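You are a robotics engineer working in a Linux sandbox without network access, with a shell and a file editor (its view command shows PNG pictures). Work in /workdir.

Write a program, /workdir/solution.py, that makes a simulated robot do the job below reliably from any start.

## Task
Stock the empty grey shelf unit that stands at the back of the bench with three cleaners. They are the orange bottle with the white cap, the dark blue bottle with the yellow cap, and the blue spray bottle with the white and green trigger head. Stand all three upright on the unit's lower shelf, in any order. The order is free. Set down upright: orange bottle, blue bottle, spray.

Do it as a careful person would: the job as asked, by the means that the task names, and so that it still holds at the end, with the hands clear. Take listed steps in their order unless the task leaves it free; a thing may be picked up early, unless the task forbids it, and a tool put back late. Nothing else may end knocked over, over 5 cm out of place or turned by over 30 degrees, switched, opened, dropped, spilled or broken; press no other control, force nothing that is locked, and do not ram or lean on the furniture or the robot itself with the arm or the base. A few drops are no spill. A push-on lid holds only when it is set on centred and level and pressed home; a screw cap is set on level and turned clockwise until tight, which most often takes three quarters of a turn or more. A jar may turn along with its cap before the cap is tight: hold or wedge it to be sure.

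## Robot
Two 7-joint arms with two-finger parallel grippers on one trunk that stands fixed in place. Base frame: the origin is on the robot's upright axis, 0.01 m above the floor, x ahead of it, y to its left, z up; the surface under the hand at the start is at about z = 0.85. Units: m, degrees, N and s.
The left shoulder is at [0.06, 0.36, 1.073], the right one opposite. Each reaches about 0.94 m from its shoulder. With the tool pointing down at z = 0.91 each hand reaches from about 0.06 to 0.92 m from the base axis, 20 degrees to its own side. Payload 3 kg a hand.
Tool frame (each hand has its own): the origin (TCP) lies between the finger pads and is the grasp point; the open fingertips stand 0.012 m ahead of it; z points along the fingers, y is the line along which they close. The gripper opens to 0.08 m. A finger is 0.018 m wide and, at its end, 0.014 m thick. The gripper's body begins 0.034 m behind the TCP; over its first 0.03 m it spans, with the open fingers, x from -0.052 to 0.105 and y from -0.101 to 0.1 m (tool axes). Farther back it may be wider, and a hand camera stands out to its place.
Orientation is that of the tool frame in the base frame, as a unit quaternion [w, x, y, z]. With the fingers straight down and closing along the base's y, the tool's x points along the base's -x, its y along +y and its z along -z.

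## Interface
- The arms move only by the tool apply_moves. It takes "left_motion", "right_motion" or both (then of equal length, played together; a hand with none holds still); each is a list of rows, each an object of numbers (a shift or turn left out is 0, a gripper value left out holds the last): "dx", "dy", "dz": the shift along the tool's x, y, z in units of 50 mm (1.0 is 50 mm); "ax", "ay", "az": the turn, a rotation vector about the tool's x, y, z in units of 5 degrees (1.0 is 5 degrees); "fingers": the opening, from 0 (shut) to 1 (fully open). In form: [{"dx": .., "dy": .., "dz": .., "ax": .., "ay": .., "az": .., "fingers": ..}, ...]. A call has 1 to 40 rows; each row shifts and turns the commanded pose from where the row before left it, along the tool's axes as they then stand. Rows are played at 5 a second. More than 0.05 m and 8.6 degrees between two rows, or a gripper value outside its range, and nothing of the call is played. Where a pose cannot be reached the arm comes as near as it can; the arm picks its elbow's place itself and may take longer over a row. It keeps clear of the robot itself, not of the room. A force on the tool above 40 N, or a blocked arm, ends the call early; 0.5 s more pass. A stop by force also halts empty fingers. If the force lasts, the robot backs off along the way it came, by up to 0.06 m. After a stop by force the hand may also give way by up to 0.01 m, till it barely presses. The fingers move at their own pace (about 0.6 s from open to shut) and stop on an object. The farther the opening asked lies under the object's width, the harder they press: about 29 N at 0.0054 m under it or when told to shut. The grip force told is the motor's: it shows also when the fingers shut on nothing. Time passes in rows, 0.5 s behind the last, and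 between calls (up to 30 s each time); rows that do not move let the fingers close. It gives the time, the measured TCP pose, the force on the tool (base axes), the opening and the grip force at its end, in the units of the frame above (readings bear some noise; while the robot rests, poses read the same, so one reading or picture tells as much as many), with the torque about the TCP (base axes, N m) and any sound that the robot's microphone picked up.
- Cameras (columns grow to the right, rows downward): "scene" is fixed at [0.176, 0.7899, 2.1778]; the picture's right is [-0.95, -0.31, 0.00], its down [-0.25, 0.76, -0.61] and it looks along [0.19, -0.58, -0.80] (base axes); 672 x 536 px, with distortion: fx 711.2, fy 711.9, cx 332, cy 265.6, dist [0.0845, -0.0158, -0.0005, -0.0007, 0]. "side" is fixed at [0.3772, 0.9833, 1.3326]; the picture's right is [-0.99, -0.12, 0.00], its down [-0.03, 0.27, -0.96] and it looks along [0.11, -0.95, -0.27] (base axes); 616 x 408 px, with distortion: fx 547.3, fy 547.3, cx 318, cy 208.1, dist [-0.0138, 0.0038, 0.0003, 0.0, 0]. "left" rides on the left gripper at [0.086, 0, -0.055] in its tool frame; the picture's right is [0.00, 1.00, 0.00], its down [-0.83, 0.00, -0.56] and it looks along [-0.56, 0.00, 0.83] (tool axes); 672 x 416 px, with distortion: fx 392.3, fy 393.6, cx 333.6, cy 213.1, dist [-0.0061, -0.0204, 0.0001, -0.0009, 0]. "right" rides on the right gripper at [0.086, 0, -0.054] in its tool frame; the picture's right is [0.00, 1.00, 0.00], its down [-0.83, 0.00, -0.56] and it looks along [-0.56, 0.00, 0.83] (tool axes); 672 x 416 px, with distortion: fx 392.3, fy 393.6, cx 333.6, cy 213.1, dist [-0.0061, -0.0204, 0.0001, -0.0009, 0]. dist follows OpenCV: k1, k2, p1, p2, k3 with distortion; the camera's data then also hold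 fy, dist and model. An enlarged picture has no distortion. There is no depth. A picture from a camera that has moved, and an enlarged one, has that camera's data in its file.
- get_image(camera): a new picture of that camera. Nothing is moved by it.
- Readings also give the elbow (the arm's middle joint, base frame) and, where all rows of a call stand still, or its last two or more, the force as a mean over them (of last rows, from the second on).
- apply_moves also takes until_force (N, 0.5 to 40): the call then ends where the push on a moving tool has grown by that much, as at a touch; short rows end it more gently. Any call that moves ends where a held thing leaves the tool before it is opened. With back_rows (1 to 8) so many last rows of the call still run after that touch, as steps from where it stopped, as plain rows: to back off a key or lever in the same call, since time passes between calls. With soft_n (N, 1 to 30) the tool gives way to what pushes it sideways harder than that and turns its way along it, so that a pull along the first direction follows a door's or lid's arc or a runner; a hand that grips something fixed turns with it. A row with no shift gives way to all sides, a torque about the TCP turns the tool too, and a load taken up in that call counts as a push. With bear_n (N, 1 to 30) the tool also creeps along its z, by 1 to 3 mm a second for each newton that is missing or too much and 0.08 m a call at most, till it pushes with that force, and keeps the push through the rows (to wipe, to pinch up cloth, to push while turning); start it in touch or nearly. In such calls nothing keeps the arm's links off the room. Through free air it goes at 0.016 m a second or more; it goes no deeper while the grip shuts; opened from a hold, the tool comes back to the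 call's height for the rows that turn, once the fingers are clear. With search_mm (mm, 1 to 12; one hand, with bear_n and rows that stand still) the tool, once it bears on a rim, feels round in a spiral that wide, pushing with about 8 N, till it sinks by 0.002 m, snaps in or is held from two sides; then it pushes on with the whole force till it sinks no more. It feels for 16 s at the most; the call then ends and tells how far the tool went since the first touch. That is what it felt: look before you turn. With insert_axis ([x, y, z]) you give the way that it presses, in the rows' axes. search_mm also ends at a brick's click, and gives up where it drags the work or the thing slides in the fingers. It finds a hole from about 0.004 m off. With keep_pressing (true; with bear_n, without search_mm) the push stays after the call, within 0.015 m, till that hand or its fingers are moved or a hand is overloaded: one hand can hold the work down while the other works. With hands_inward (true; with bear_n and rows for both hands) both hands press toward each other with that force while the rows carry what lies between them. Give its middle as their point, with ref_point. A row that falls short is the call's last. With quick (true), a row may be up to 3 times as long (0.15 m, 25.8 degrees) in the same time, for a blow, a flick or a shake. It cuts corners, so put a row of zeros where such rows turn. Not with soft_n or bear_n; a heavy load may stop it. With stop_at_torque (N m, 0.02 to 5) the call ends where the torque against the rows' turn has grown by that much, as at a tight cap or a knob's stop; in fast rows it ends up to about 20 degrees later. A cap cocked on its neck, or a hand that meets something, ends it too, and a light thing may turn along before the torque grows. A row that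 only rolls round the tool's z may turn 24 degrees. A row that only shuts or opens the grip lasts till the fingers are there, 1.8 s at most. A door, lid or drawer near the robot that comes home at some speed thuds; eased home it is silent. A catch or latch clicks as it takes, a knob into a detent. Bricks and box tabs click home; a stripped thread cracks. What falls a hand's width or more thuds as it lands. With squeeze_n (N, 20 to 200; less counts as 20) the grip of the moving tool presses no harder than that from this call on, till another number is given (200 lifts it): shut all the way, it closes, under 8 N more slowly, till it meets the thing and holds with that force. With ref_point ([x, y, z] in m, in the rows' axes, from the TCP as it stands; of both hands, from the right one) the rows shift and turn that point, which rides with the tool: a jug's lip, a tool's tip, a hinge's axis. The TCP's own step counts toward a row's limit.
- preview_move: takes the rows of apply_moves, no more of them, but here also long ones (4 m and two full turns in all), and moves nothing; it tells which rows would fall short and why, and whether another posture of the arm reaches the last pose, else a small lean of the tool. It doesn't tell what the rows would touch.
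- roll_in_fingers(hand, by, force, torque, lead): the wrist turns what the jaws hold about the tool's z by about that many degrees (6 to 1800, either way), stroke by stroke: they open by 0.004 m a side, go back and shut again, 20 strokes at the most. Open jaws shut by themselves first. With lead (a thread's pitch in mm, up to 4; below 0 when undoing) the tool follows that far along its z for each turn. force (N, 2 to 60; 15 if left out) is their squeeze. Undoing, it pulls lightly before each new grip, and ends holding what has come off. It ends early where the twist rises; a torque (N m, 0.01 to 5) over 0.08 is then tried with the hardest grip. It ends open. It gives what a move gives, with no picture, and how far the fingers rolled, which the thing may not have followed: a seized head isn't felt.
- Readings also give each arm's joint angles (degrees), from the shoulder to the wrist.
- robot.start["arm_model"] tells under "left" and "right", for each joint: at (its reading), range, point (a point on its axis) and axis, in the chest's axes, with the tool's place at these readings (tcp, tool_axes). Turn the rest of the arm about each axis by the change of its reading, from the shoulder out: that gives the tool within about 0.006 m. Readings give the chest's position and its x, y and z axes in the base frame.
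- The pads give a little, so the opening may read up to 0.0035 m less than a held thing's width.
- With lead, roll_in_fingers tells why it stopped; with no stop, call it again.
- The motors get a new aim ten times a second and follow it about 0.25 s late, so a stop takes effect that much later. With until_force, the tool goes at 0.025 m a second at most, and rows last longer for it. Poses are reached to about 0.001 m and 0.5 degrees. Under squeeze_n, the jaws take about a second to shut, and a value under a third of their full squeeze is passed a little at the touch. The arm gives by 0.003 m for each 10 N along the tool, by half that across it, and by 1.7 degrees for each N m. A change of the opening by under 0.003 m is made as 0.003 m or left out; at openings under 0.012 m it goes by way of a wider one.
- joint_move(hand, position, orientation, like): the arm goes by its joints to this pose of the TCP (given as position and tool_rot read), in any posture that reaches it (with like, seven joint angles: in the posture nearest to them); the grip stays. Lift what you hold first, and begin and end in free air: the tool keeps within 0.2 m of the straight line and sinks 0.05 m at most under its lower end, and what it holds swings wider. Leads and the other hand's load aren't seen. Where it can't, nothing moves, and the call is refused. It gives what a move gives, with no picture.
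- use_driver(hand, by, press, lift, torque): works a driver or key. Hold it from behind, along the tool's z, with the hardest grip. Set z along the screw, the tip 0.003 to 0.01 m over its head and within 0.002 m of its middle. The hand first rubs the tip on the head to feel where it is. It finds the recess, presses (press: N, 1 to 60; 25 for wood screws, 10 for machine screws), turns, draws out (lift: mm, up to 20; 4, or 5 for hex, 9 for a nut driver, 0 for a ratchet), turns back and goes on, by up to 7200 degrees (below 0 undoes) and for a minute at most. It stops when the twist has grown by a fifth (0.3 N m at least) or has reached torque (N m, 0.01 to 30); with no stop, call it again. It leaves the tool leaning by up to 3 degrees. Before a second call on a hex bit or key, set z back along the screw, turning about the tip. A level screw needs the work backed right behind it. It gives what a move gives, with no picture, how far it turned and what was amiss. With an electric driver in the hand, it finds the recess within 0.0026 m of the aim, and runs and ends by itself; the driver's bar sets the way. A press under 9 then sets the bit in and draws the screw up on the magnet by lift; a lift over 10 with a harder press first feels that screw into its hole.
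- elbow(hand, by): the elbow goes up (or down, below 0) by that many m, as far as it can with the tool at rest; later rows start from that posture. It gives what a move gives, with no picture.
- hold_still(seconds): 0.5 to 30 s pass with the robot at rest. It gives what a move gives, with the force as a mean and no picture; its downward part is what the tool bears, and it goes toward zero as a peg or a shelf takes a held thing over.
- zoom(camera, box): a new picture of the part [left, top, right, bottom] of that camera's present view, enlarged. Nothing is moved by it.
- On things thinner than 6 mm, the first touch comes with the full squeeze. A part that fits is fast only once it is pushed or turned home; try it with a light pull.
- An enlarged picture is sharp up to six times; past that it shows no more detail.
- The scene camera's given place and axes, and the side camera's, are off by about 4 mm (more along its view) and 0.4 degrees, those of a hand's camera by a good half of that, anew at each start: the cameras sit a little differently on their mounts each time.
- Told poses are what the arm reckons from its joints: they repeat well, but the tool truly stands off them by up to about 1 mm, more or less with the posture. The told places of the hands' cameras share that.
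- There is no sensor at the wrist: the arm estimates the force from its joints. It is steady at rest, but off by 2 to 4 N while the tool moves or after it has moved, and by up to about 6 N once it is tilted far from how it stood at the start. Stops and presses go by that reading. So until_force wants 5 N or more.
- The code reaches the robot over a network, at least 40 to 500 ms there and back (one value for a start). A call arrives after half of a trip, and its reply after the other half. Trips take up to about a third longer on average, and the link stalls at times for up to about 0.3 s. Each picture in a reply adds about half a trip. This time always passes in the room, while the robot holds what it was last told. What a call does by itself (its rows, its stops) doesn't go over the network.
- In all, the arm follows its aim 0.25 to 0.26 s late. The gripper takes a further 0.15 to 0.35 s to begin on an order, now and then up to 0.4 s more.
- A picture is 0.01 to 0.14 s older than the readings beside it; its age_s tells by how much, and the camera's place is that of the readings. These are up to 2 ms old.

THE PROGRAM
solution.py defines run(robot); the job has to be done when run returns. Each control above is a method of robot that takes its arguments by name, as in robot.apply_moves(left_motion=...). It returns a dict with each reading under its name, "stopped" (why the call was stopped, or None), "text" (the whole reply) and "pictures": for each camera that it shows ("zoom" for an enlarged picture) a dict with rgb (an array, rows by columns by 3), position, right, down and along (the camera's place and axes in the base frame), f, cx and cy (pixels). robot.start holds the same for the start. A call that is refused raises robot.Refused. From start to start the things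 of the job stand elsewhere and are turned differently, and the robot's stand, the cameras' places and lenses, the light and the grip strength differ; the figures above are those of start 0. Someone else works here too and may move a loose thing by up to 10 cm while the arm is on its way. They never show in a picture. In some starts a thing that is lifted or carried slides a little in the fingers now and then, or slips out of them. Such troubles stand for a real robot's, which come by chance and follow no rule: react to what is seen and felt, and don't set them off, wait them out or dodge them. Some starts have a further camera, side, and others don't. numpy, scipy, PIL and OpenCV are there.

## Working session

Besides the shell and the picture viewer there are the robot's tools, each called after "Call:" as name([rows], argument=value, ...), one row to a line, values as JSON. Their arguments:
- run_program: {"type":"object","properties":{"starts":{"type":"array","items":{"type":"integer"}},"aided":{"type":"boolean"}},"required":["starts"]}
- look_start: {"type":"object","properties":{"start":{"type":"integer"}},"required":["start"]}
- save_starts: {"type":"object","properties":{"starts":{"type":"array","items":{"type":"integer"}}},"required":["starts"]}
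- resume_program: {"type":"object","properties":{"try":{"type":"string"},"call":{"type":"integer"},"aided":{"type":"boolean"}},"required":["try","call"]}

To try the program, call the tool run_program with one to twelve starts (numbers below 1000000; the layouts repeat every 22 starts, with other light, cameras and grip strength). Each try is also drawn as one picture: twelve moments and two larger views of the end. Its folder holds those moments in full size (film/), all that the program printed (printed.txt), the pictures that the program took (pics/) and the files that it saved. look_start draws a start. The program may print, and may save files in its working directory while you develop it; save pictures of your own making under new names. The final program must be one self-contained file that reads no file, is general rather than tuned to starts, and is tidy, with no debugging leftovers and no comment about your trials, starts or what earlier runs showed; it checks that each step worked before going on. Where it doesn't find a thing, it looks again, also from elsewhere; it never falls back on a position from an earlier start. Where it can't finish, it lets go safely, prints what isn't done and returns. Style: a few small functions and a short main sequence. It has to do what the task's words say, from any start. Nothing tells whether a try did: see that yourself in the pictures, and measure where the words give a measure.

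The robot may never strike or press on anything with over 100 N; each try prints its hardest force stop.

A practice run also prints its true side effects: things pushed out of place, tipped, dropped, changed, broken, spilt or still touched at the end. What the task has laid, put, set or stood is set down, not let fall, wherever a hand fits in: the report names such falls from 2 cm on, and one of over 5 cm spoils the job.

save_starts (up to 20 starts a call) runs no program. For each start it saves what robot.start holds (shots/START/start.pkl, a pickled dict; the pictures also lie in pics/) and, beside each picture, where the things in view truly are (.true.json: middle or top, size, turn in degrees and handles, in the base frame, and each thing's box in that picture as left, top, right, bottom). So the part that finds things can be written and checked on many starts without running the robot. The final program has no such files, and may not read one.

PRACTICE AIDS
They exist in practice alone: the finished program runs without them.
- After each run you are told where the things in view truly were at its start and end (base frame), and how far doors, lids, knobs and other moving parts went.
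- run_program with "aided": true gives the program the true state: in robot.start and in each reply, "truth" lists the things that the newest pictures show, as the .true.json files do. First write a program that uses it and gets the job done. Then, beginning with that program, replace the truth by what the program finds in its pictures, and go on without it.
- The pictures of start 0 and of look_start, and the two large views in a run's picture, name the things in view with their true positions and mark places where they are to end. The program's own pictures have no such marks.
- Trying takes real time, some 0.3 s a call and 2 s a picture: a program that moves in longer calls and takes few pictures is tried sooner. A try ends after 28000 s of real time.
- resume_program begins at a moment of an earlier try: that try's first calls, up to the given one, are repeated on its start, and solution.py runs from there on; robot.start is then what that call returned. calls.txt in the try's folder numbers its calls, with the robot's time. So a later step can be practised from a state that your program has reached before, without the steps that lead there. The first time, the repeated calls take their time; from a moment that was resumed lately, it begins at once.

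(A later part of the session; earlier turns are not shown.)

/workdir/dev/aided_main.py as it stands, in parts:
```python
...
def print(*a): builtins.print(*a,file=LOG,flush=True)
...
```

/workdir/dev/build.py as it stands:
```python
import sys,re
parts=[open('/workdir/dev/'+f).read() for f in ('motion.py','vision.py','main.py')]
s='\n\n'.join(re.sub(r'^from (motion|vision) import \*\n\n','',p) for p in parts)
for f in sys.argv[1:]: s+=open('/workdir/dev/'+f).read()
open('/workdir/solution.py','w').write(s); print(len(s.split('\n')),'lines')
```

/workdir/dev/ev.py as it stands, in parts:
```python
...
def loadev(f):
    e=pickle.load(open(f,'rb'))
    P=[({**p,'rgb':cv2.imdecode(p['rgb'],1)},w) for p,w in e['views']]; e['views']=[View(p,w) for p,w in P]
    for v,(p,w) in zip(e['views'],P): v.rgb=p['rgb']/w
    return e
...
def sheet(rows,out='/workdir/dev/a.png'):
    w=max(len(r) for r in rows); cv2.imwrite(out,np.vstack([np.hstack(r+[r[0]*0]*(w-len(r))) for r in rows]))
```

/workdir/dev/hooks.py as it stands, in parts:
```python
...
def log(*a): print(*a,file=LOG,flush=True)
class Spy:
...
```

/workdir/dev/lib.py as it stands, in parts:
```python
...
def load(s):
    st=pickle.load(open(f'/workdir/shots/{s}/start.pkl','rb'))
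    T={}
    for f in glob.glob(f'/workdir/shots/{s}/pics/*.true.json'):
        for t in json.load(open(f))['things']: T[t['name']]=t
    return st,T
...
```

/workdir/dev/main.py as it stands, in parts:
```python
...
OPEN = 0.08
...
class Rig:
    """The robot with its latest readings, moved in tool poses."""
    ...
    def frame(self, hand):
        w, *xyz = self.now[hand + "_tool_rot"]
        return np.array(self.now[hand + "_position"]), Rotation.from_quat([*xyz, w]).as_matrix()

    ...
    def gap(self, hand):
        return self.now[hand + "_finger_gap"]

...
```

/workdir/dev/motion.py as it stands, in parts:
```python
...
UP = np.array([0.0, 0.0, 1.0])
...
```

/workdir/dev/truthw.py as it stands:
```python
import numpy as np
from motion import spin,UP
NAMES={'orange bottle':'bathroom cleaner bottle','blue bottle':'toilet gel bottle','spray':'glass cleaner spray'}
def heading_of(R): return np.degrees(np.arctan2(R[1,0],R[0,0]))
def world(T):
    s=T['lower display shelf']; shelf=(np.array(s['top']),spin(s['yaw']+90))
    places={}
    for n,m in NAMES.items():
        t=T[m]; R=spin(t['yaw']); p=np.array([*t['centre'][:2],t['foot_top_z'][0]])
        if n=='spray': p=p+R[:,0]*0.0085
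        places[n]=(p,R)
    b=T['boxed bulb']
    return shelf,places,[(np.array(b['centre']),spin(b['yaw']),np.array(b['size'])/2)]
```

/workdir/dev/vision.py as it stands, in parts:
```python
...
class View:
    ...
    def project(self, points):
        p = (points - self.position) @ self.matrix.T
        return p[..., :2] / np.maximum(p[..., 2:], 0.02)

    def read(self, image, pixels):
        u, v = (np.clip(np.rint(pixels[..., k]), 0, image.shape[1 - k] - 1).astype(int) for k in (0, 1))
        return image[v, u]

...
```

```bash
cd /workdir/dev; cat vision.py
```

```text
from motion import *

# ---------------------------------------------------------------- seeing

# Hue from and to, least saturation and least chroma, after white balance.
COLOURS = {"orange": (-12, 22, .40, .20), "yellow": (27, 55, .50, .25), "green": (120, 172, .35, .10),
           "blue": (198, 235, .30, .18)}
# Colours along each bottle's axis, by height.
PROBES = {"orange bottle": {"orange": (.02, .06, .10, .14, .18)},
          "blue bottle": {"blue": (.03, .08, .12, .15), "yellow": (.187,)},
          "spray": {"blue": (.07, .10, .125, .15), "green": (.205,)}}
# Convex parts: the shade they have more of than their surroundings, and rings (z, half width, half thickness, x).
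PARTS = {
    "orange bottle": [("red", [(0, .040, .020, 0), (.006, .043, .0225, 0), (.17, .043, .0225, 0),
                               (.187, .034, .021, 0), (.197, .019, .017, 0)]),
                      ("bright", [(.2, .018, .018, 0), (.23, .018, .018, 0)])],
    "blue bottle": [("blue", [(0, .037, .020, 0), (.006, .040, .0225, 0), (.11, .040, .0225, 0),
                              (.14, .030, .019, 0), (.173, .012, .012, 0)]),
                    ("red", [(.175, .014, .014, 0), (.194, .014, .014, 0), (.213, .004, .004, .006)])],
    "spray": [("blue", [(.003, .039, .021, 0), (.08, .039, .021, 0), (.12, .032, .020, 0), (.158, .021, .018, 0)]),
              ("green", [(.196, .015, .015, 0), (.215, .015, .015, 0)]),
              ("green", [(.239, .007, .009, -.051), (.255, .007, .009, -.051)]),
              ("bright", [(.233, .044, .012, -.001), (.258, .040, .012, -.005)])],
}


def white_of(picture):
    pixels = picture["rgb"][:320:4, ::4].reshape(-1, 3)
    return np.median(pixels[pixels.min(1) >= np.percentile(pixels.min(1), 75)], 0)


class View:
    """A hand camera's picture as maps of colours and shades, with the fingers masked out."""

    def __init__(self, picture, white):
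        K = np.array([[picture["f"], 0, picture["cx"]], [0, picture.get("fy", picture["f"]), picture["cy"]], [0, 0, 1]])
        self.position, self.f = np.array(picture["position"]), picture["f"]
        self.matrix = K @ np.array([picture[k] for k in ("right", "down", "along")])
        rgb = cv2.undistort(picture["rgb"], K, np.array(picture.get("dist", np.zeros(5)), float))
        rgb = cv2.GaussianBlur((rgb / white).astype(np.float32), (0, 0), 0.7)
        self.clear = np.zeros(rgb.shape[:2], np.uint8)
        self.clear[4:315, 4:-4] = self.clear[315:-4, 205:455] = 1
        hue, saturation, value = cv2.split(cv2.cvtColor(rgb, cv2.COLOR_RGB2HSV))
        self.blobs = {}
        for colour, (low, high, least, chroma) in COLOURS.items():
            mask = ((hue - low) % 360 < high - low) & (saturation > least) & (saturation * value > chroma)
            mask = cv2.dilate(cv2.erode(mask * self.clear, np.ones((3, 3))), np.ones((7, 7)))
            for contour in cv2.findContours(mask, cv2.RETR_EXTERNAL, cv2.CHAIN_APPROX_SIMPLE)[0]:
                cv2.fillConvexPoly(mask, cv2.convexHull(contour), 1)
            self.blobs[colour] = cv2.GaussianBlur(mask.astype(np.float32), (0, 0), 5) * self.clear
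        r, g, b = cv2.split(rgb)
        self.shades = {"bright": np.log((r + g + b) / 3 + 0.1), "red": np.clip(2 * (r - b), .05, .8),
                       "blue": np.clip(2 * (b - r), .05, .8), "green": 2 * (2 * g - r - b),
                       "slate": np.clip(5 * (b - r) / (b + r + .05), 0, 0.7)}
        self.slopes = {}

    def project(self, points):
        p = (points - self.position) @ self.matrix.T
        return p[..., :2] / np.maximum(p[..., 2:], 0.02)

    def read(self, image, pixels):
        u, v = (np.clip(np.rint(pixels[..., k]), 0, image.shape[1 - k] - 1).astype(int) for k in (0, 1))
        return image[v, u]

    def steps(self, shade, blur, pixels, ways):
        """From 0 to 1: how clearly the shade steps up along these unit directions at these pixels."""
        if (shade, blur) not in self.slopes:
            down, right = np.gradient(cv2.GaussianBlur(self.shades[shade], (0, 0), blur))
            self.slopes[shade, blur] = (right + 1j * down) * self.clear * blur
        slope = self.read(self.slopes[shade, blur], pixels) * np.conj(ways)
        step = np.maximum(slope.real - np.abs(slope.imag), 0)
        return step / (step + 0.1)


def leftward(a, b):
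    """Unit directions, as complex numbers, to the left of the lines from pixels a to pixels b."""
    way = (b - a) @ np.array([-1j, 1])
    return way / (np.abs(way) + 1e-9)


def edge_support(views, outlines, poses, blur):
    """How well an upright thing's outlines, which have more of a shade on their left, fit at each (x, y, z, turn)."""
    axes = Rotation.from_euler("z", poses[:, 3:], degrees=True).as_matrix().transpose(0, 2, 1)
    support = []
    for view, (shade, corners) in itertools.product(views, outlines):
        for a, b in zip(corners, corners[1:]):
            pixels = view.project(poses[:, None, :3] + np.linspace(a, b, 12)[1:-1] @ axes)
            support.append(view.steps(shade, blur, pixels, leftward(pixels[:, :1], pixels[:, -1:])).mean(1))
    return np.mean(support, 0)


def fit_edges(views, outlines, poses, steps):
    """The best of these poses, refined in ever finer steps, as a place; and its support."""
    best = poses[np.argmax(edge_support(views, outlines, poses, 4))]
    for shrink, blur in ((0.5, 3), (0.25, 2), (0.12, 1.5), (0.06, 1.5)):
        poses = best + np.unique(grid(*[np.arange(-3, 4)] * 4) * steps, axis=0) * shrink
        support = edge_support(views, outlines, poses, blur)
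        best = poses[np.argmax(support)]
    return (best[:3], spin(best[3])), support.max()


def find_shelf(views):
    rim = (SIDE, .4), (SIDE, .19), (SIDE, -.021), (0, -.021), (-SIDE, -.021), (-SIDE, .19), (-SIDE, .4)
    outlines = [("slate", [(FRONT, y, z) for y, z in rim]),
                ("bright", [(FRONT, y, HEADROOM) for y in (SIDE, 0, -SIDE)])]
    poses = grid(np.arange(0.78, 1.02, .015), np.arange(-0.25, 0.36, .015), np.arange(0.90, 0.97, .015),
                 np.arange(-15, 16, 3))
    place, support = fit_edges(views, outlines, poses, (.015, .015, .015, 3))
    return place if support > 0.1 else None


def find_carton(views, shelf):
    """The small white carton on the bench, as a list of boxes to keep clear of."""
    lid = [(.03 * x, .03 * y, .115) for x, y in ((1, 1), (-1, 1), (-1, -1), (1, -1), (1, 1))]
    spots = shelf[0] + grid(np.arange(-0.6, -0.1, .008), np.arange(-0.42, 0.3, .008), [-LOWER]) @ shelf[1].T
    poses = np.vstack([np.c_[spots, np.full(len(spots), turn)] for turn in range(0, 90, 15)])
    place, support = fit_edges(views, [("bright", lid)], poses, (.01, .01, 0, 15))
    return boxes_at(place, [((0, 0, .0575), (.03, .03, .0575))]) if support > 0.1 else []


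def rings(sections):
    circle = np.c_[np.cos(np.arange(24) * np.pi / 12), np.sin(np.arange(24) * np.pi / 12)]
    oval = np.sign(circle) * np.abs(circle) ** 0.85
    return np.vstack([np.c_[oval * (a, b) + (x, 0), np.full(len(oval), z)] for z, a, b, x in sections])


def outline_matches(view, name, place, reach):
    """Points of the bottle's outlines in a view, the planes through the edges seen near them, and their clarity."""
    free = view.clear.copy()
    parts = [(shade, place[0] + rings(sections) @ place[1].T) for shade, sections in PARTS[name]]
    for shade, points in sorted(parts, key=lambda part: np.linalg.norm(part[1].mean(0) - view.position)):
        pixels = np.clip(view.project(points), -3000, 3000)
        hull = cv2.convexHull(pixels.astype(np.float32), clockwise=True, returnPoints=False)[:, 0]
        loop = np.r_[hull, hull[0]]
        scale = view.f / np.linalg.norm(points.mean(0) - view.position)
        length = np.r_[0, np.cumsum(np.linalg.norm(np.diff(pixels[loop], axis=0), axis=1))]
        at = np.arange(0, length[-1], 0.005 * scale)
        outline = np.stack([np.interp(at, length, c) for c in points[loop].T], -1)
        inward = leftward(pixels[loop[:-1]], pixels[loop[1:]])[np.searchsorted(length, at, "right") - 1]
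        shown = view.read(free, view.project(outline)) > 0
        cv2.fillConvexPoly(free, np.rint(pixels[hull]).astype(np.int32), 0)
        outline, inward = outline[shown], inward[shown]
        normals, offsets = np.c_[inward.real, inward.imag], np.linspace(-1, 1, 25)
        lines = view.project(outline)[:, None] + (reach * scale * offsets)[:, None] * normals[:, None]
        steps = view.steps(shade, 1.5, lines, inward[:, None]) * (1 - 0.4 * offsets ** 2)
        found = lines[np.arange(len(lines)), steps.argmax(1)]
        planes = np.c_[normals, -(normals * found).sum(1)] @ view.matrix
        planes /= np.linalg.norm(planes, axis=1, keepdims=True)
        yield np.c_[outline, planes, ((view.position - outline) * planes).sum(1), steps.max(1)]


def fit_bottle(views, name, place, reaches=(.02, .015, .012, .008, .006, .004, .004)):
    """The place nearby at which the bottle's outlines fit the pictures best, and how well they do."""
    foot, axes = place
    for reach in reaches:
        matches = np.vstack([m for view in views for m in outline_matches(view, name, (foot, axes), reach)])
        points, planes, offsets, clarity = matches[:, :3], matches[:, 3:6], matches[:, 6], matches[:, 7]
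        middle = waist((foot, axes))
        J, step = np.c_[planes, np.cross(points - middle, planes) / 0.05], np.zeros(6)
        for _ in range(4):
            weights = clarity ** 2 / (1 + ((offsets - J @ step) / (0.4 * reach)) ** 2)
            step = np.linalg.solve(J.T * weights @ J + 0.05 * np.eye(6), J.T * weights @ offsets)
        turn = Rotation.from_rotvec(step[3:] / 0.05).as_matrix()
        foot, axes = middle + step[:3] + turn @ (foot - middle), turn @ axes
    return (foot, axes), clarity.sum() / (len(clarity) + 40)


def likeness(views, name, feet, ups):
    """How much of the bottle's colours the pictures show along its axis, for each foot and direction."""
    shares = []
    for colour, heights in PROBES[name].items():
        shown = hits = 0
        for view, height in itertools.product(views, heights):
            pixels = view.project(feet + height * ups)
            shown += view.read(view.clear, pixels) / len(heights)
            hits += view.read(view.blobs[colour], pixels) / len(heights)
        shares.append(hits / (shown + 0.7))
    return np.prod(shares, 0) ** (1 / len(shares))


def resting_places(shelf, standing):
    """Feet and axis directions of a bottle that stands, or that lies or leans, on the bench or the lower board."""
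    step = 0.01 if standing else 0.02
    spots = np.vstack([grid(np.arange(-0.75, FRONT, step), np.arange(-0.65, 0.4, step), [-LOWER]),
                       grid(np.arange(FRONT, BACK, step), np.arange(-SIDE, SIDE, step), [0])])
    spots = shelf[0] + spots @ shelf[1].T
    ups = [UP] if standing else [spin(toward) @ (np.cos(rise), 0, np.sin(rise))
                                 for toward in range(0, 360, 15) for rise in (0, 0.4)]
    return np.tile(spots + UP * (0 if standing else 0.023), (len(ups), 1)), np.repeat(ups, len(spots), 0)


def candidates(views, name, shelf, standing):
    """Fits of the bottle, with their scores, from the places where its colours show best."""
    feet, ups = resting_places(shelf, standing)
    score = likeness(views, name, feet, ups)
    for _ in range(2):
        k = np.argmax(score)
        if score[k] > 0.15:
            across = np.array([0, 1.0, 0]) if standing else np.cross(UP, ups[k]) / np.hypot(*ups[k, :2])
            axes = np.c_[across, np.cross(ups[k], across), ups[k]]
            for roll in range(0, 360, 45):
                place, clarity = fit_bottle(views, name, (feet[k], axes @ spin(roll)))
                yield clarity * np.sqrt(likeness(views, name, place[0], place[1][:, 2])), place
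            score[(np.linalg.norm(feet - feet[k], axis=1) < 0.06) & (ups @ ups[k] > 0.7)] = 0


def find_bottles(views, shelf):
    places = {}
    for name in BOTTLES:
        fits = [fit for standing in (True, False) for fit in candidates(views, name, shelf, standing)]
        score, place = max(fits, key=lambda fit: fit[0], default=(0, None))
        if score > 0.2:
            floor = shelf[0][2] - (LOWER if local(place[0], shelf)[2] < -LOWER / 2 else 0)
            places[name] = (np.r_[waist(place)[:2], floor], spin(bearing(place[1][:, 0]))) if upright(place) else place
    return places
```

```bash
cd /workdir; ls runs | tail -12; cut -c1-230 runs/028_start111/log.txt | head -150
```

```text
024_start19
025_start1
025_start19
025_start6
025_start7
026_start14
027_start108
027_start109
027_start110
027_start111
027_start112
028_start111
SURVEY c10 ev1 n=6 ora up [-541.  159.  -70.] err[-2. -0. -6.] 14 | blu up [-534.   60.  -70.] err[-1. -4. -6.] 2 | spr up [-166.  -23.  -70.] err[-6. -6. -6.] 5 | box[ 8. -4.]
MOVE spray right h15>57 d65>65 z1.093 cost 0.27 to [-200.  125.  -70.] 2s
   homed
   c14 t=26.6 z=1.093 gap=0.0799 g=0 Fz=-0.1 rel=[  -1.    4. -108.] yaw=-5 tilt=0
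   c15 t=28.4 z=1.093 gap=0.0241 g=43 Fz=0.4 rel=[  -2.    1. -108.] yaw=0 tilt=0
   c16 t=30.2 z=1.123 gap=0.0241 g=43 Fz=-5.7 rel=[  -2.    1. -108.] yaw=0 tilt=1
   c17 t=33.5 z=1.123 gap=0.0241 g=43 Fz=-5.5 rel=[  -1.    1. -108.] yaw=0 tilt=0
   c18 t=36.9 z=1.123 gap=0.0241 g=43 Fz=-4.1 rel=[  -2.    1. -108.] yaw=0 tilt=1
   c19 t=39.2 z=1.093 gap=0.0241 g=43 Fz=-2.4 rel=[  -2.    0. -107.] yaw=1 tilt=1 touch
   c20 t=40.7 z=1.093 gap=0.0799 g=0 Fz=-0.3 rel=[  -3.   -0. -108.] yaw=1 tilt=0
   c21 t=42.3 z=1.157 gap=0.0799 g=0 Fz=-1.1 rel=[  27.   -1. -172.] yaw=1 tilt=0
   c22 t=47.0 z=1.449 gap=0.0799 g=0 Fz=-2.5 rel=[ 533.  215. -464.] yaw=38 tilt=0
SURVEY c32 ev3 n=6 ora up [-537.  159.  -70.] err[ 3. -1. -6.] 14 | blu up [-529.   64.  -70.] err[ 5. -1. -6.] -3 | spr up [-198.  120.  -70.] err[-1. -9. -6.] 2 | box[ 8. -4.]
MOVE spray right h60>41 d35>35 z0.955 cost 0.30 to [-10. 125.   0.] 1s
   homed
   c36 t=70.6 z=0.954 gap=0.0799 g=0 Fz=0.2 rel=[23.  3. 31.] yaw=-2 tilt=0
   c37 t=72.4 z=0.954 gap=0.0428 g=43 Fz=0.1 rel=[23.  1. 31.] yaw=-2 tilt=0
   STOP call 38 stopped in row 5 (right hand): the held thing left the tool; the commanded pose is now the
   c38 t=73.7 z=0.977 gap=0.0331 g=0 Fz=0.5 rel=[43. -1. 16.] yaw=2 tilt=17
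   c39 t=74.7 z=0.977 gap=0.0799 g=0 Fz=0.3 rel=[15.  0. 12.] yaw=2 tilt=5
   c40 t=76.2 z=0.977 gap=0.0799 g=0 Fz=1.2 rel=[72.  1.  8.] yaw=2 tilt=0
   c41 t=81.5 z=1.450 gap=0.0799 g=0 Fz=0.1 rel=[ 518.  202. -465.] yaw=42 tilt=0
SURVEY c51 ev5 n=6 ora up [-537.  158.  -70.] err[ 3. -1. -6.] 18 | blu up [-529.   63.  -70.] err[ 4. -1. -6.] -2 | spr up [-206.  100.  -70.] err[ -1. -10.  -6.] 2 | box[ 8. -4.]
MOVE spray right h64>31 d35>35 z0.955 cost 0.32 to [-10. 125.   0.] 1s
   homed
   c55 t=104.8 z=0.954 gap=0.0799 g=0 Fz=0.5 rel=[24.  3. 31.] yaw=-2 tilt=0
   c56 t=106.4 z=0.955 gap=0.0428 g=41 Fz=-0.3 rel=[25.  0. 31.] yaw=-1 tilt=1
   STOP call 57 stopped in row 4 (right hand): the held thing left the tool; the commanded pose is now the
   c57 t=107.5 z=0.972 gap=0.0360 g=1 Fz=-2.4 rel=[37.  0. 17.] yaw=-1 tilt=6
   c58 t=108.5 z=0.972 gap=0.0799 g=0 Fz=-2.4 rel=[23.  1. 13.] yaw=-1 tilt=0
   c59 t=110.0 z=0.972 gap=0.0799 g=0 Fz=-0.4 rel=[94.  2. 13.] yaw=-1 tilt=0
   c60 t=115.1 z=1.450 gap=0.0799 g=0 Fz=-1.3 rel=[ 521.  198. -464.] yaw=43 tilt=0
SURVEY c79 ev7 n=12 ora up [-538.  156.  -70.] err[ 1. -4. -6.] 12 | blu up [-534.   59.  -70.] err[-1. -6. -6.] 1 | spr up [-206.   99.  -70.] err[-2. -9. -6.] 2 | box[ 8. -5.]
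MOVE spray right h65>31 d35>35 z0.955 cost 0.32 to [-10. 125.   0.] 1s
   homed
   c81 t=148.1 z=0.954 gap=0.0799 g=0 Fz=0.5 rel=[94.  1. 31.] yaw=-2 tilt=0
   c83 t=152.0 z=0.954 gap=0.0799 g=0 Fz=1.3 rel=[25.  3. 31.] yaw=-2 tilt=0
   c84 t=154.0 z=0.954 gap=0.0421 g=41 Fz=0.2 rel=[25.  1. 31.] yaw=-0 tilt=0
   STOP call 85 stopped in row 4 (right hand): the held thing left the tool; the commanded pose is now the
   c85 t=155.2 z=0.973 gap=0.0328 g=1 Fz=1.2 rel=[38.  1. 16.] yaw=-0 tilt=6
   c86 t=156.1 z=0.973 gap=0.0799 g=0 Fz=0.4 rel=[23.  1. 13.] yaw=1 tilt=0
   c87 t=157.7 z=0.973 gap=0.0799 g=0 Fz=0.7 rel=[93.  1. 12.] yaw=1 tilt=0
   c88 t=162.8 z=1.450 gap=0.0799 g=0 Fz=-1.7 rel=[ 519.  193. -465.] yaw=46 tilt=0
SURVEY c107 ev8 n=12 ora up [-538.  155.  -70.] err[ 1. -4. -6.] 12 | blu up [-534.   59.  -70.] err[-1. -6. -6.] 2 | spr up [-205.   96.  -70.] err[ -2. -10.  -6.] 1 | box[ 7. -5.]
MOVE spray right h67>57 d22>22 z0.958 cost 0.02 to [-200.  125.  -70.] 2s
   homed
   c111 t=201.2 z=0.958 gap=0.0799 g=0 Fz=-0.8 rel=[18.  2. 27.] yaw=-1 tilt=0
   c112 t=203.1 z=0.959 gap=0.0439 g=42 Fz=-1.1 rel=[17.  1. 26.] yaw=-0 tilt=0
   c113 t=205.3 z=0.987 gap=0.0432 g=43 Fz=-3.3 rel=[14.  1.  7.] yaw=-0 tilt=0
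   c114 t=207.3 z=0.987 gap=0.0432 g=43 Fz=-5.0 rel=[14.  1.  7.] yaw=-0 tilt=1
   c115 t=208.8 z=0.979 gap=0.0432 g=43 Fz=-1.7 rel=[14.  1.  6.] yaw=0 tilt=0 touch
   c116 t=209.8 z=0.979 gap=0.0432 g=43 Fz=-1.0 rel=[14.  1.  7.] yaw=-0 tilt=0 touch
   c117 t=211.0 z=0.979 gap=0.0799 g=0 Fz=1.3 rel=[13.  0.  6.] yaw=-0 tilt=0
   c118 t=212.5 z=0.979 gap=0.0799 g=0 Fz=2.3 rel=[84.  1.  6.] yaw=0 tilt=0
   c119 t=217.8 z=1.449 gap=0.0799 g=0 Fz=-0.4 rel=[ 535.  217. -464.] yaw=37 tilt=0
SURVEY c129 ev10 n=6 ora up [-537.  158.  -70.] err[ 3. -1. -6.] 18 | blu up [-535.   60.  -70.] err[-1. -5. -6.] 1 | spr up [-199.  121.  -70.] err[-2. -9. -6.] 3 | box[ 8. -3.]
MOVE spray right h60>41 d35>35 z0.955 cost 0.30 to [-10. 125.   0.] 1s
   homed
   c133 t=241.3 z=0.954 gap=0.0799 g=0 Fz=0.2 rel=[24.  3. 31.] yaw=-3 tilt=0
   c134 t=243.2 z=0.954 gap=0.0425 g=43 Fz=0.5 rel=[24.  0. 31.] yaw=-1 tilt=0
   STOP call 135 stopped in row 4 (right hand): the held thing left the tool; the commanded pose is now the
   c135 t=244.4 z=0.970 gap=0.0360 g=2 Fz=0.4 rel=[34.  1. 17.] yaw=0 tilt=3
   c136 t=245.8 z=0.971 gap=0.0796 g=0 Fz=0.7 rel=[26.  2. 14.] yaw=0 tilt=0
   c137 t=247.4 z=0.970 gap=0.0796 g=0 Fz=-0.6 rel=[95.  3. 15.] yaw=0 tilt=0
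   c138 t=252.5 z=1.449 gap=0.0796 g=0 Fz=-0.9 rel=[ 537.  219. -464.] yaw=40 tilt=0
SURVEY c157 ev12 n=12 ora up [-537.  155.  -70.] err[ 2. -4. -6.] 13 | blu up [-535.   59.  -70.] err[-2. -6. -6.] 5 | spr up [-197.  122.  -70.] err[ -2. -10.  -6.] 3 | box[ 7. -4.]
MOVE spray right h63>57 d22>22 z0.958 cost 0.01 to [-200.   55.  -70.] 3s
   homed
   c161 t=290.5 z=0.958 gap=0.0796 g=0 Fz=0.3 rel=[17.  4. 27.] yaw=-3 tilt=0
   c162 t=292.3 z=0.958 gap=0.0443 g=43 Fz=1.2 rel=[17.  1. 27.] yaw=0 tilt=0
   c163 t=294.3 z=0.988 gap=0.0389 g=20 Fz=-4.0 rel=[ 48.   1. -24.] yaw=0 tilt=81
   c164 t=295.2 z=0.988 gap=0.0385 g=41 Fz=-3.5 rel=[ 48.   0. -24.] yaw=1 tilt=81
   c165 t=297.9 z=0.948 gap=0.0385 g=42 Fz=-1.1 rel=[ 47.   1. -24.] yaw=1 tilt=81 touch
   c166 t=298.9 z=0.948 gap=0.0385 g=42 Fz=-0.9 rel=[ 47.   1. -24.] yaw=1 tilt=82 touch
   c167 t=300.6 z=0.948 gap=0.0799 g=0 Fz=0.8 rel=[ 66. -31. -69.] yaw=117 tilt=91
   c168 t=302.1 z=0.948 gap=0.0799 g=0 Fz=0.2 rel=[137. -31. -69.] yaw=117 tilt=91
   c169 t=307.5 z=1.448 gap=0.0799 g=0 Fz=0.2 rel=[ 598.  223. -569.] yaw=159 tilt=91
SURVEY c179 ev14 n=6 ora up [-541.  159.  -70.] err[-2. -0. -6.] 14 | blu up [-535.   60.  -70.] err[-2. -4. -6.] 5 | spr FALLEN [-152.   19.  -41.] tilt 88 true 91 err[-9. -6.  4.] | box[ 8. -4.]
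MOVE spray left h-2>42 d65>65 z0.893 RAKE cost -0.26 to [-131.   28.   19.] 1s
   homed
   NOT THERE
   c184 t=331.2 z=0.956 gap=0.0796 g=0 Fz=-0.7 rel=[ -4. -25. -77.] yaw=-179 tilt=91
   c185 t=332.8 z=1.020 gap=0.0796 g=0 Fz=-1.2 rel=[  25.  -25. -141.] yaw=-179 tilt=91
   c186 t=337.9 z=1.450 gap=0.0796 g=0 Fz=0.6 rel=[ 540.  -67. -571.] yaw=-161 tilt=91
SURVEY c196 ev16 n=6 ora up [-541.  159.  -70.] err[-1. -0. -6.] 14 | blu up [-529.   63.  -70.] err[ 4. -2. -6.] -2 | spr FALLEN [-151.   19.  -43.] tilt 88 true 91 err[-9. -5.  3.] | box[ 8. -3.]
MOVE spray left h-1>43 d65>65 z0.892 RAKE cost -0.26 to [-131.   28.   17.] 1s
   c197 t=352.7 z=1.450 gap=0.0000 g=33 Fz=-0.4 rel=[ 539.  -66. -571.] yaw=-161 tilt=91
   c198 t=358.2 z=0.955 gap=0.0000 g=34 Fz=0.6 rel=[ -5. -25. -76.] yaw=180 tilt=91
   c200 t=362.1 z=0.893 gap=0.0000 g=33 Fz=2.2 rel=[-32. -27. -14.] yaw=-180 tilt=91
   c201 t=369.2 z=0.940 gap=0.0000 g=33 Fz=-0.3 rel=[-17. -44. -61.] yaw=-170 tilt=91
   c202 t=370.4 z=0.952 gap=0.0000 g=33 Fz=-2.0 rel=[-17. -44. -73.] yaw=-170 tilt=91
   c203 t=371.7 z=0.951 gap=0.0796 g=0 Fz=-1.2 rel=[-18. -44. -72.] yaw=-170 tilt=91
   c204 t=373.3 z=1.015 gap=0.0796 g=0 Fz=0.7 rel=[  12.  -43. -136.] yaw=-170 tilt=91
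   c205 t=378.0 z=1.449 gap=0.0796 g=0 Fz=0.4 rel=[ 500. -105. -570.] yaw=-107 tilt=91
SURVEY c215 ev17 n=6 ora up [-536.  159.  -70.] err[ 4. -0. -6.] 12 | blu up [-535.   60.  -70.] err[-1. -4. -6.] 3 | spr FALLEN [-97.  42. -40.] tilt 91 true 91 err[ -6. -13.  -2.] | box[ 8. -3.]
MOVE spray left h53>75 d90>90 z0.886 RAKE cost -0.21 to [-92.  53.  20.] 9s
   homed
   c220 t=411.3 z=0.886 gap=0.0000 g=34 Fz=2.2 rel=[-30. -29.  -7.] yaw=-179 tilt=91
   c221 t=416.5 z=0.946 gap=0.0000 g=33 Fz=0.0 rel=[-25. -35. -66.] yaw=-170 tilt=91
   c222 t=417.8 z=0.946 gap=0.0799 g=0 Fz=0.1 rel=[-25. -35. -66.] yaw=-170 tilt=91
   c223 t=419.4 z=1.016 gap=0.0799 g=0 Fz=-0.7 rel=[ -25.  -35. -136.] yaw=-170 tilt=91
   c224 t=424.3 z=1.450 gap=0.0799 g=0 Fz=-1.2 rel=[ 495. -141. -570.] yaw=-75 tilt=91
SURVEY c234 ev19 n=6 ora up [-537.  159.  -70.] err[ 3. -0. -6.] 17 | blu up [-534.   60.  -70.] err[-1. -5. -6.] 2 | spr FALLEN [-86.  79. -42.] tilt 88 true 91 err[ -4. -11.   1.] | box[ 8. -3.]
MOVE spray right h-5>60 d82>83 z0.871 cost 1.44 to [-414. -150.  -42.] 7s
   homed
   c238 t=453.1 z=0.871 gap=0.0799 g=0 Fz=0.3 rel=[35. 11.  9.] yaw=-90 tilt=91
   c239 t=454.8 z=0.871 gap=0.0464 g=43 Fz=-0.2 rel=[35.  9.  9.] yaw=-88 tilt=91
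   c240 t=456.1 z=0.884 gap=0.0464 g=43 Fz=-4.3 rel=[37.  9.  5.] yaw=-88 tilt=86
   c241 t=459.9 z=0.885 gap=0.0454 g=39 Fz=-3.7 rel=[38.  9.  5.] yaw=-88 tilt=86
   c242 t=463.6 z=0.885 gap=0.0425 g=27 Fz=-4.2 rel=[42.  9.  5.] yaw=-88 tilt=86
   c243 t=465.1 z=0.884 gap=0.0421 g=43 Fz=-4.2 rel=[43.  9.  5.] yaw=-88 tilt=86
   c244 t=466.6 z=0.871 gap=0.0421 g=41 Fz=-0.5 rel=[43.  9.  9.] yaw=-87 tilt=92 touch
   c245 t=467.6 z=0.871 gap=0.0421 g=42 Fz=-0.5 rel=[43.  9.  9.] yaw=-87 tilt=92 touch
   c246 t=468.8 z=0.871 gap=0.0799 g=0 Fz=-0.6 rel=[43. 12.  8.] yaw=-87 tilt=91
   c247 t=470.3 z=0.941 gap=0.0799 g=0 Fz=-0.3 rel=[ 47.  13. -62.] yaw=-87 tilt=91
   c248 t=475.2 z=1.450 gap=0.0799 g=0 Fz=-0.9 rel=[ 375.  106. -571.] yaw=-86 tilt=91
SURVEY c258 ev21 n=6 ora up [-536.  159.  -70.] err[ 3. -0. -6.] 15 | blu up [-535.   60.  -70.] err[-2. -4. -6.] 5 | spr FALLEN [-192.    7.  -50.] tilt 86 true 91 err[ -2. -11.  -2.] | box[ 8. -5.]
MOVE spray right h22>60 d86>83 z0.881 cost 1.43 to [-414. -151.  -50.] 4s
   homed
   c262 t=501.0 z=0.882 gap=0.0799 g=0 Fz=0.2 rel=[37.  9. -3.] yaw=-88 tilt=91
   c263 t=502.9 z=0.881 gap=0.0461 g=42 Fz=0.4 rel=[37.  9. -2.] yaw=-87 tilt=91
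   c264 t=504.2 z=0.894 gap=0.0461 g=43 Fz=-1.9 rel=[37.  8. -6.] yaw=-87 tilt=86
   c265 t=508.2 z=0.896 gap=0.0454 g=40 Fz=-2.6 rel=[38.  9. -7.] yaw=-88 tilt=85
   c266 t=512.1 z=0.895 gap=0.0446 g=37 Fz=-2.5 rel=[40.  9. -7.] yaw=-88 tilt=86
   c267 t=516.0 z=0.895 gap=0.0443 g=35 Fz=-2.3 rel=[41.  8. -7.] yaw=-89 tilt=86
   c268 t=518.2 z=0.880 gap=0.0439 g=42 Fz=13.6 rel=[41.  8. -1.] yaw=-90 tilt=94
   c269 t=520.3 z=0.881 gap=0.0799 g=0 Fz=-1.4 rel=[41.  7. -2.] yaw=-90 tilt=91
   c270 t=521.9 z=0.943 gap=0.0799 g=0 Fz=-0.4 rel=[ 50.   8. -64.] yaw=-90 tilt=91
   c271 t=525.8 z=1.450 gap=0.0799 g=0 Fz=-2.1 rel=[ 137.  -22. -570.] yaw=-50 tilt=91
SURVEY c290 ev23 n=12 ora up [-538.  155.  -70.] err[ 2. -4. -6.] 12 | blu up [-534.   59.  -70.] err[-1. -6. -6.] 1 | spr FALLEN [-411. -146.  -44.] tilt 90 true 91 err[ 6. -9. -4.] | box[ 7. -5.]
MOVE spray right h60>60 d82>169 z0.871 cost 1.79 to [-399. -123.  -69.] 1s
   homed
   NOT THERE
   c294 t=557.2 z=1.009 gap=0.0799 g=0 Fz=-0.2 rel=[  59.   11. -130.] yaw=-90 tilt=91
   c295 t=560.8 z=1.450 gap=0.0799 g=0 Fz=-0.6 rel=[ 137.  -24. -570.] yaw=-50 tilt=91
SURVEY c314 ev25 n=12 ora up [-537.  155.  -70.] err[ 2. -4. -6.] 12 | blu up [-534.   59.  -70.] err[-1. -6. -6.] 3 | spr FALLEN [-411. -147.  -47.] tilt 90 true 91 err[ 5. -9. -5.] | box[ 7. -5.]
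MOVE spray right h60>60 d82>169 z0.871 cost 1.79 to [-400. -126.  -69.] 1s
   homed
   c316 t=590.5 z=0.939 gap=0.0799 g=0 Fz=0.0 rel=[ 47.   8. -60.] yaw=-90 tilt=91
   c318 t=594.3 z=0.872 gap=0.0799 g=0 Fz=0.0 rel=[36. 10.  7.] yaw=-90 tilt=91
   c319 t=596.0 z=0.872 gap=0.0464 g=43 Fz=-0.2 rel=[37.  9.  7.] yaw=-88 tilt=91
   c320 t=598.3 z=0.910 gap=0.0461 g=42 Fz=-2.6 rel=[37.  8. -2.] yaw=-87 tilt=76
   c321 t=600.7 z=0.946 gap=0.0461 g=42 Fz=-3.5 rel=[ 35.   8. -12.] yaw=-87 tilt=62
   STOP call 322 stopped in row 5 (right hand): the held thing left the tool; the commanded pose is now the
   c322 t=602.0 z=0.963 gap=0.0400 g=0 Fz=-1.8 rel=[ -3.  38. -84.] yaw=-91 tilt=92
   c323 t=603.0 z=0.962 gap=0.0799 g=0 Fz=-1.8 rel=[ -3.  39. -83.] yaw=-92 tilt=91
   c324 t=604.5 z=1.024 gap=0.0799 g=0 Fz=-2.9 rel=[ -37.   39. -145.] yaw=-92 tilt=91
   c325 t=608.2 z=1.450 gap=0.0799 g=0 Fz=-1.2 rel=[ 121.    5. -571.] yaw=-52 tilt=91
SURVEY c335 ev26 n=6 ora up [-541.  159.  -70.] err[-1. -0. -6.] 15 | blu up [-529.   64.  -70.] err[ 4. -1. -6.] -2 | spr FALLEN [-433. -142.  -59.] tilt 87 true 91 err[ -3. -19. -10.] | box[ 8. -4.]
MOVE spray right h55>55 d93>177 z0.881 cost 1.83 to [-428. -134.  -70.] 1s
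```

```bash
cd /workdir/dev; cat ev.py; ls; ls ../runs/028_start111 | head -80; cat brief.sh; cat slides.py
```

```text
import pickle,glob,sys
from vision import *
from truthw import NAMES
def loadev(f):
    e=pickle.load(open(f,'rb'))
    P=[({**p,'rgb':cv2.imdecode(p['rgb'],1)},w) for p,w in e['views']]; e['views']=[View(p,w) for p,w in P]
    for v,(p,w) in zip(e['views'],P): v.rgb=p['rgb']/w
    return e
def true_place(e,n):
    t=e['truth'][NAMES[n]]; R=spin(t['yaw']); p=np.array([*t['centre'][:2],t['foot_top_z'][0]])
    return (p+(R[:,0]*0.0085 if n=='spray' else 0),R)
def crop(v,name,places,size=260,half=0.14):
    c=places[0][0]+places[0][1][:,2]*0.12; u=v.project(c); s=max(v.f/np.linalg.norm(c-v.position)*half,20)
    k=size/(2*s); M=np.array([[-k,0,size/2+k*u[0]],[0,-k,size/2+k*u[1]]])
    im=cv2.warpAffine(np.clip(v.rgb*200,0,255).astype(np.uint8)[:,:,::-1],M,(size,size),flags=cv2.INTER_CUBIC).copy()
    for pl,col in zip(places,[(0,255,0),(255,0,255),(0,255,255)]):
        for _,sec in PARTS[name]:
            px=v.project(pl[0]+rings(sec)@pl[1].T)@M[:,:2].T+M[:,2]
            cv2.polylines(im,[np.rint(cv2.convexHull(np.clip(px,-3000,3000).astype(np.float32))*16).astype(np.int32)],True,col,1,cv2.LINE_AA,4)
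    return im
def sheet(rows,out='/workdir/dev/a.png'):
    w=max(len(r) for r in rows); cv2.imwrite(out,np.vstack([np.hstack(r+[r[0]*0]*(w-len(r))) for r in rows]))
a.png
a.txt
aided_main.py
b.png
b.txt
brief.sh
build.py
collect_main.py
cover.py
cstat.py
data.py
eprof.py
ev.py
hooks.py
lib.py
m1.py
m2.py
m3.py
main.py
main_v018.py
mos.py
motion.py
motion_old.py
motion_v017.py
o1.txt
o2.txt
ov.py
p0.txt
p1.txt
rack.py
scenes0.png
scenes1.png
slides.py
solution_v027.py
t10.py
t11.py
t4.py
t5.py
t6.py
t7.py
t8.py
t9.py
tbot.py
tclose.py
tdiag.py
tdiag2.py
tfall.py
topple.py
tpert.py
tplan.py
treach.py
truthw.py
tshelf.py
tsurv.py
tyaw.py
v025
vision.py
x1.py
x_else.py
x_slide.py
xsec.py
calls.txt
ev01_survey.pkl
ev02_close.pkl
ev03_survey.pkl
ev04_close.pkl
ev05_survey.pkl
ev06_close.pkl
ev07_survey.pkl
ev08_survey.pkl
ev09_close.pkl
ev10_survey.pkl
ev11_close.pkl
ev12_survey.pkl
ev13_close.pkl
ev14_survey.pkl
ev15_close.pkl
ev16_survey.pkl
ev17_survey.pkl
ev18_close.pkl
ev19_survey.pkl
ev20_close.pkl
ev21_survey.pkl
ev22_close.pkl
ev23_survey.pkl
ev24_close.pkl
ev25_survey.pkl
ev26_survey.pkl
ev27_close.pkl
ev28_survey.pkl
ev29_survey.pkl
ev30_close.pkl
ev31_survey.pkl
ev32_survey.pkl
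ev33_close.pkl
ev34_survey.pkl
ev35_survey.pkl
ev36_close.pkl
ev37_survey.pkl
ev38_close.pkl
ev39_survey.pkl
ev40_close.pkl
ev41_survey.pkl
ev42_close.pkl
ev43_survey.pkl
film
film.png
log.txt
pics
printed.txt
solution.py
for f in /workdir/runs/$1*/log.txt; do echo "== $(basename $(dirname $f))"; awk '/^MOVE/{printf "%s %s %s %s %s %s %s| ",substr($2,1,3),($3=="bottle"?substr($4,1,1):substr($3,1,1)),($3=="bottle"?$5:$4),($3=="bottle"?$6:$5),(/RAKE/?"RAKE":""),"",$NF} /STOP|NOT THERE|MOVED|FALLEN|NOT FOUND|TOPPL|Error/{print ""; print substr($0,1,(/STOP/?80:230)); if(/STOP/){getline; print}}' $f; echo; done
import glob,re,sys,numpy as np
for f in sorted(glob.glob('/workdir/runs/%s*/log.txt'%sys.argv[1])):
    for blk in open(f).read().split('\nMOVE ')[1:]:
        rows=[]
        for l in blk.split('\n'):
            m=re.search(r'c(\d+) t=([\d.]+) z=([\d.]+) gap=([\d.]+).*rel=\[(.*)\] yaw=(\S+) tilt=(\d+)',l)
            if m and 0.005<float(m[4])<0.07: rows.append([float(m[k]) for k in (1,2,3,4)]+[float(x) for x in m[5].split()]+[float(m[7])])
        if len(rows)>1:
            R=np.array(rows); d=R[:,4:7]-R[0,4:7]
            if R[0,7]<20 and (np.abs(d).max()>6 or R[:,7].max()>4): print(f.split('/')[3],' '.join(blk.split('\n')[0].split()[:5]),'c%d'%R[np.abs(np.diff(d[:,2])).argmax()+1,0],'d',d[-1],'dgap %.1f'%((R[-1,3]-R[0,3])*1000),'tilt',R[:,7].max())
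```

```bash
cd /workdir; python - <<'E'
import pickle,json
d=pickle.load(open('runs/028_start111/ev03_survey.pkl','rb'))
for k,v in d['truth'].items():
    if any(s in k for s in ('spray','trigger','bottle','cap')): print(k,{a:b for a,b in v.items() if a not in('name','box')})
E
ls runs/028_start111/pics | head; ls runs/028_start111/film; head -50 runs/028_start111/calls.txt | cut -c1-120
```

```text
bathroom cleaner bottle {'centre': [0.392, 0.109, 0.969], 'size': [0.086, 0.045, 0.226], 'yaw': -4.0, 'tilt': 0, 'foot_top_z': [0.856, 1.082]}
toilet gel bottle {'centre': [0.393, 0.014, 0.95], 'size': [0.08, 0.045, 0.188], 'yaw': 67.0, 'tilt': 0, 'foot_top_z': [0.856, 1.044]}
glass cleaner spray {'centre': [0.728, 0.054, 0.985], 'size': [0.101, 0.048, 0.258], 'yaw': 58.0, 'tilt': 0, 'foot_top_z': [0.856, 1.114]}
bathroom cleaner cap {'centre': [0.392, 0.109, 1.071], 'size': [0.037, 0.037, 0.03], 'yaw': -4.0, 'tilt': 0, 'foot_top_z': [1.056, 1.086]}
toilet gel cap {'centre': [0.393, 0.014, 1.051], 'size': [0.03, 0.03, 0.041], 'yaw': 67.0, 'tilt': 0, 'foot_top_z': [1.031, 1.072]}
front glass spray trigger {'centre': [0.711, 0.028, 1.07], 'handles': [[0.707, 0.022, 1.064]], 'moves': 'turns', 'axis': [0.84, -0.54, 0.0], 'pivot': [0.713, 0.031, 1.092], 'now': -0.0, 'shut_open': [0.0, 20.0]}
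000_left.json
000_left.png
000_right.json
000_right.png
000_scene.json
000_scene.png
000_side.json
000_side.png
002_left.json
002_left.png
00_0s.png
01_39s.png
02_67s.png
03_106s.png
04_163s.png
05_213s.png
06_298s.png
07_372s.png
08_527s.png
09_730s.png
10_810s.png
11_915s.png
1 3.1 s apply_moves
2 3.2 s get_image
3 3.3 s get_image
4 5.6 s apply_moves
5 5.7 s get_image
6 5.8 s get_image
7 8.8 s apply_moves
8 8.8 s get_image
9 8.9 s get_image
10 15.2 s apply_moves
11 18.4 s joint_move
12 22.7 s apply_moves
13 22.8 s get_image
14 26.6 s apply_moves
15 28.4 s apply_moves
16 30.2 s apply_moves
17 33.5 s apply_moves
18 36.9 s apply_moves
19 39.2 s apply_moves
20 40.7 s apply_moves
21 42.3 s apply_moves
22 47.0 s apply_moves
23 48.7 s apply_moves
24 48.8 s get_image
25 48.9 s get_image
26 51.2 s apply_moves
27 51.2 s get_image
28 51.3 s get_image
29 54.3 s apply_moves
30 54.4 s get_image
31 54.5 s get_image
32 59.3 s apply_moves
33 61.5 s joint_move
34 66.7 s apply_moves
35 66.8 s get_image
36 70.6 s apply_moves
37 72.4 s apply_moves
38 73.7 s apply_moves
39 74.7 s apply_moves
40 76.2 s apply_moves
41 81.5 s apply_moves
42 83.0 s apply_moves
43 83.1 s get_image
44 83.2 s get_image
45 85.6 s apply_moves
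46 85.6 s get_image
47 85.7 s get_image
48 88.7 s apply_moves
49 88.8 s get_image
50 88.8 s get_image
```

```bash
cd /workdir/dev; cat > x_spr.py <<'E'
from ev import *
rows=[]
for f in ['028_start111/ev03_survey.pkl','028_start111/ev23_survey.pkl']:
    e=loadev('../runs/'+f); pl=e['world'][1]['spray']
    r=[]
    for v in e['views'][:6]:
        c=pl[0]+pl[1][:,2]*0.13; u=v.project(c); s=max(v.f/np.linalg.norm(c-v.position)*0.15,20); size=300
        k=size/(2*s); M=np.array([[-k,0,size/2+k*u[0]],[0,-k,size/2+k*u[1]]])
        r.append(cv2.warpAffine(np.clip(v.rgb*200,0,255).astype(np.uint8)[:,:,::-1],M,(size,size),flags=cv2.INTER_CUBIC))
    rows.append(r[:5])
r=[]
for f in ['ev04','ev09','ev18','ev22','ev24']:
    e=loadev('../runs/028_start111/'+f+'_close.pkl'); v=e['views'][0]
    im=np.clip(v.rgb*200,0,255).astype(np.uint8)[::-1,::-1,::-1][:,128:544]; r.append(cv2.resize(im,(300,300)))
rows.append(r); sheet(rows)
E
OMP_NUM_THREADS=1 python x_spr.py
```

```text
(no output)
```

View /workdir/dev/a.png

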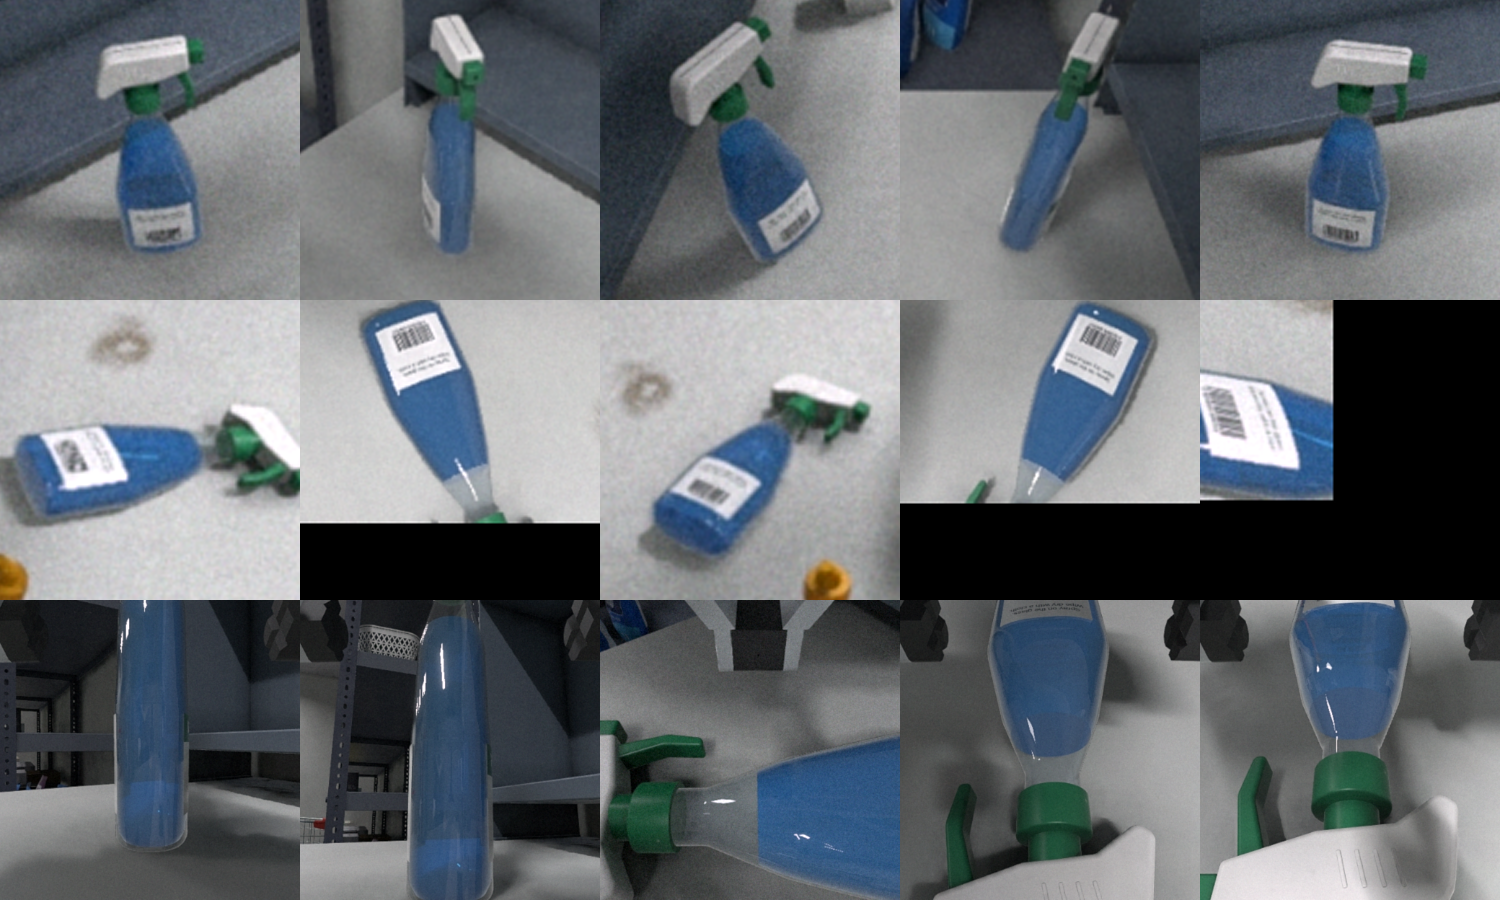

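```bash
cd /workdir; grep -A9 "MOVE \(orange\|blue\)" runs/028_start111/log.txt | cut -c1-130 | head -60; grep -c MOVE runs/028_start111/log.txt
cat > dev/x_lift.py <<'E'

def run(robot):
    rig=Rig.__new__(Rig); rig.robot=Spy(robot); rig.now=robot.start
    STATE['held']='spray'; STATE['hand']=h='right'
    def lift(d,n):
        A=rig.frame(h)[1]; s=(UP*d/n)@A/0.05
        rig.now=rig.robot.apply_moves(right_motion=[dict(dx=s[0],dy=s[1],dz=s[2])]*n)
    log('lift with fingers left shut')
    for k in range(4): lift(.008,2)
    log('fingers change in the air')
    rig.now=rig.robot.apply_moves(right_motion=[{'fingers':(rig.gap(h)-.0065)/OPEN}]+[{'dx':0}]*5)
    lift(.02,4)
    print(open('log.txt').read())
E
cd dev; python build.py hooks.py x_lift.py
```

```text
24
926 lines
```

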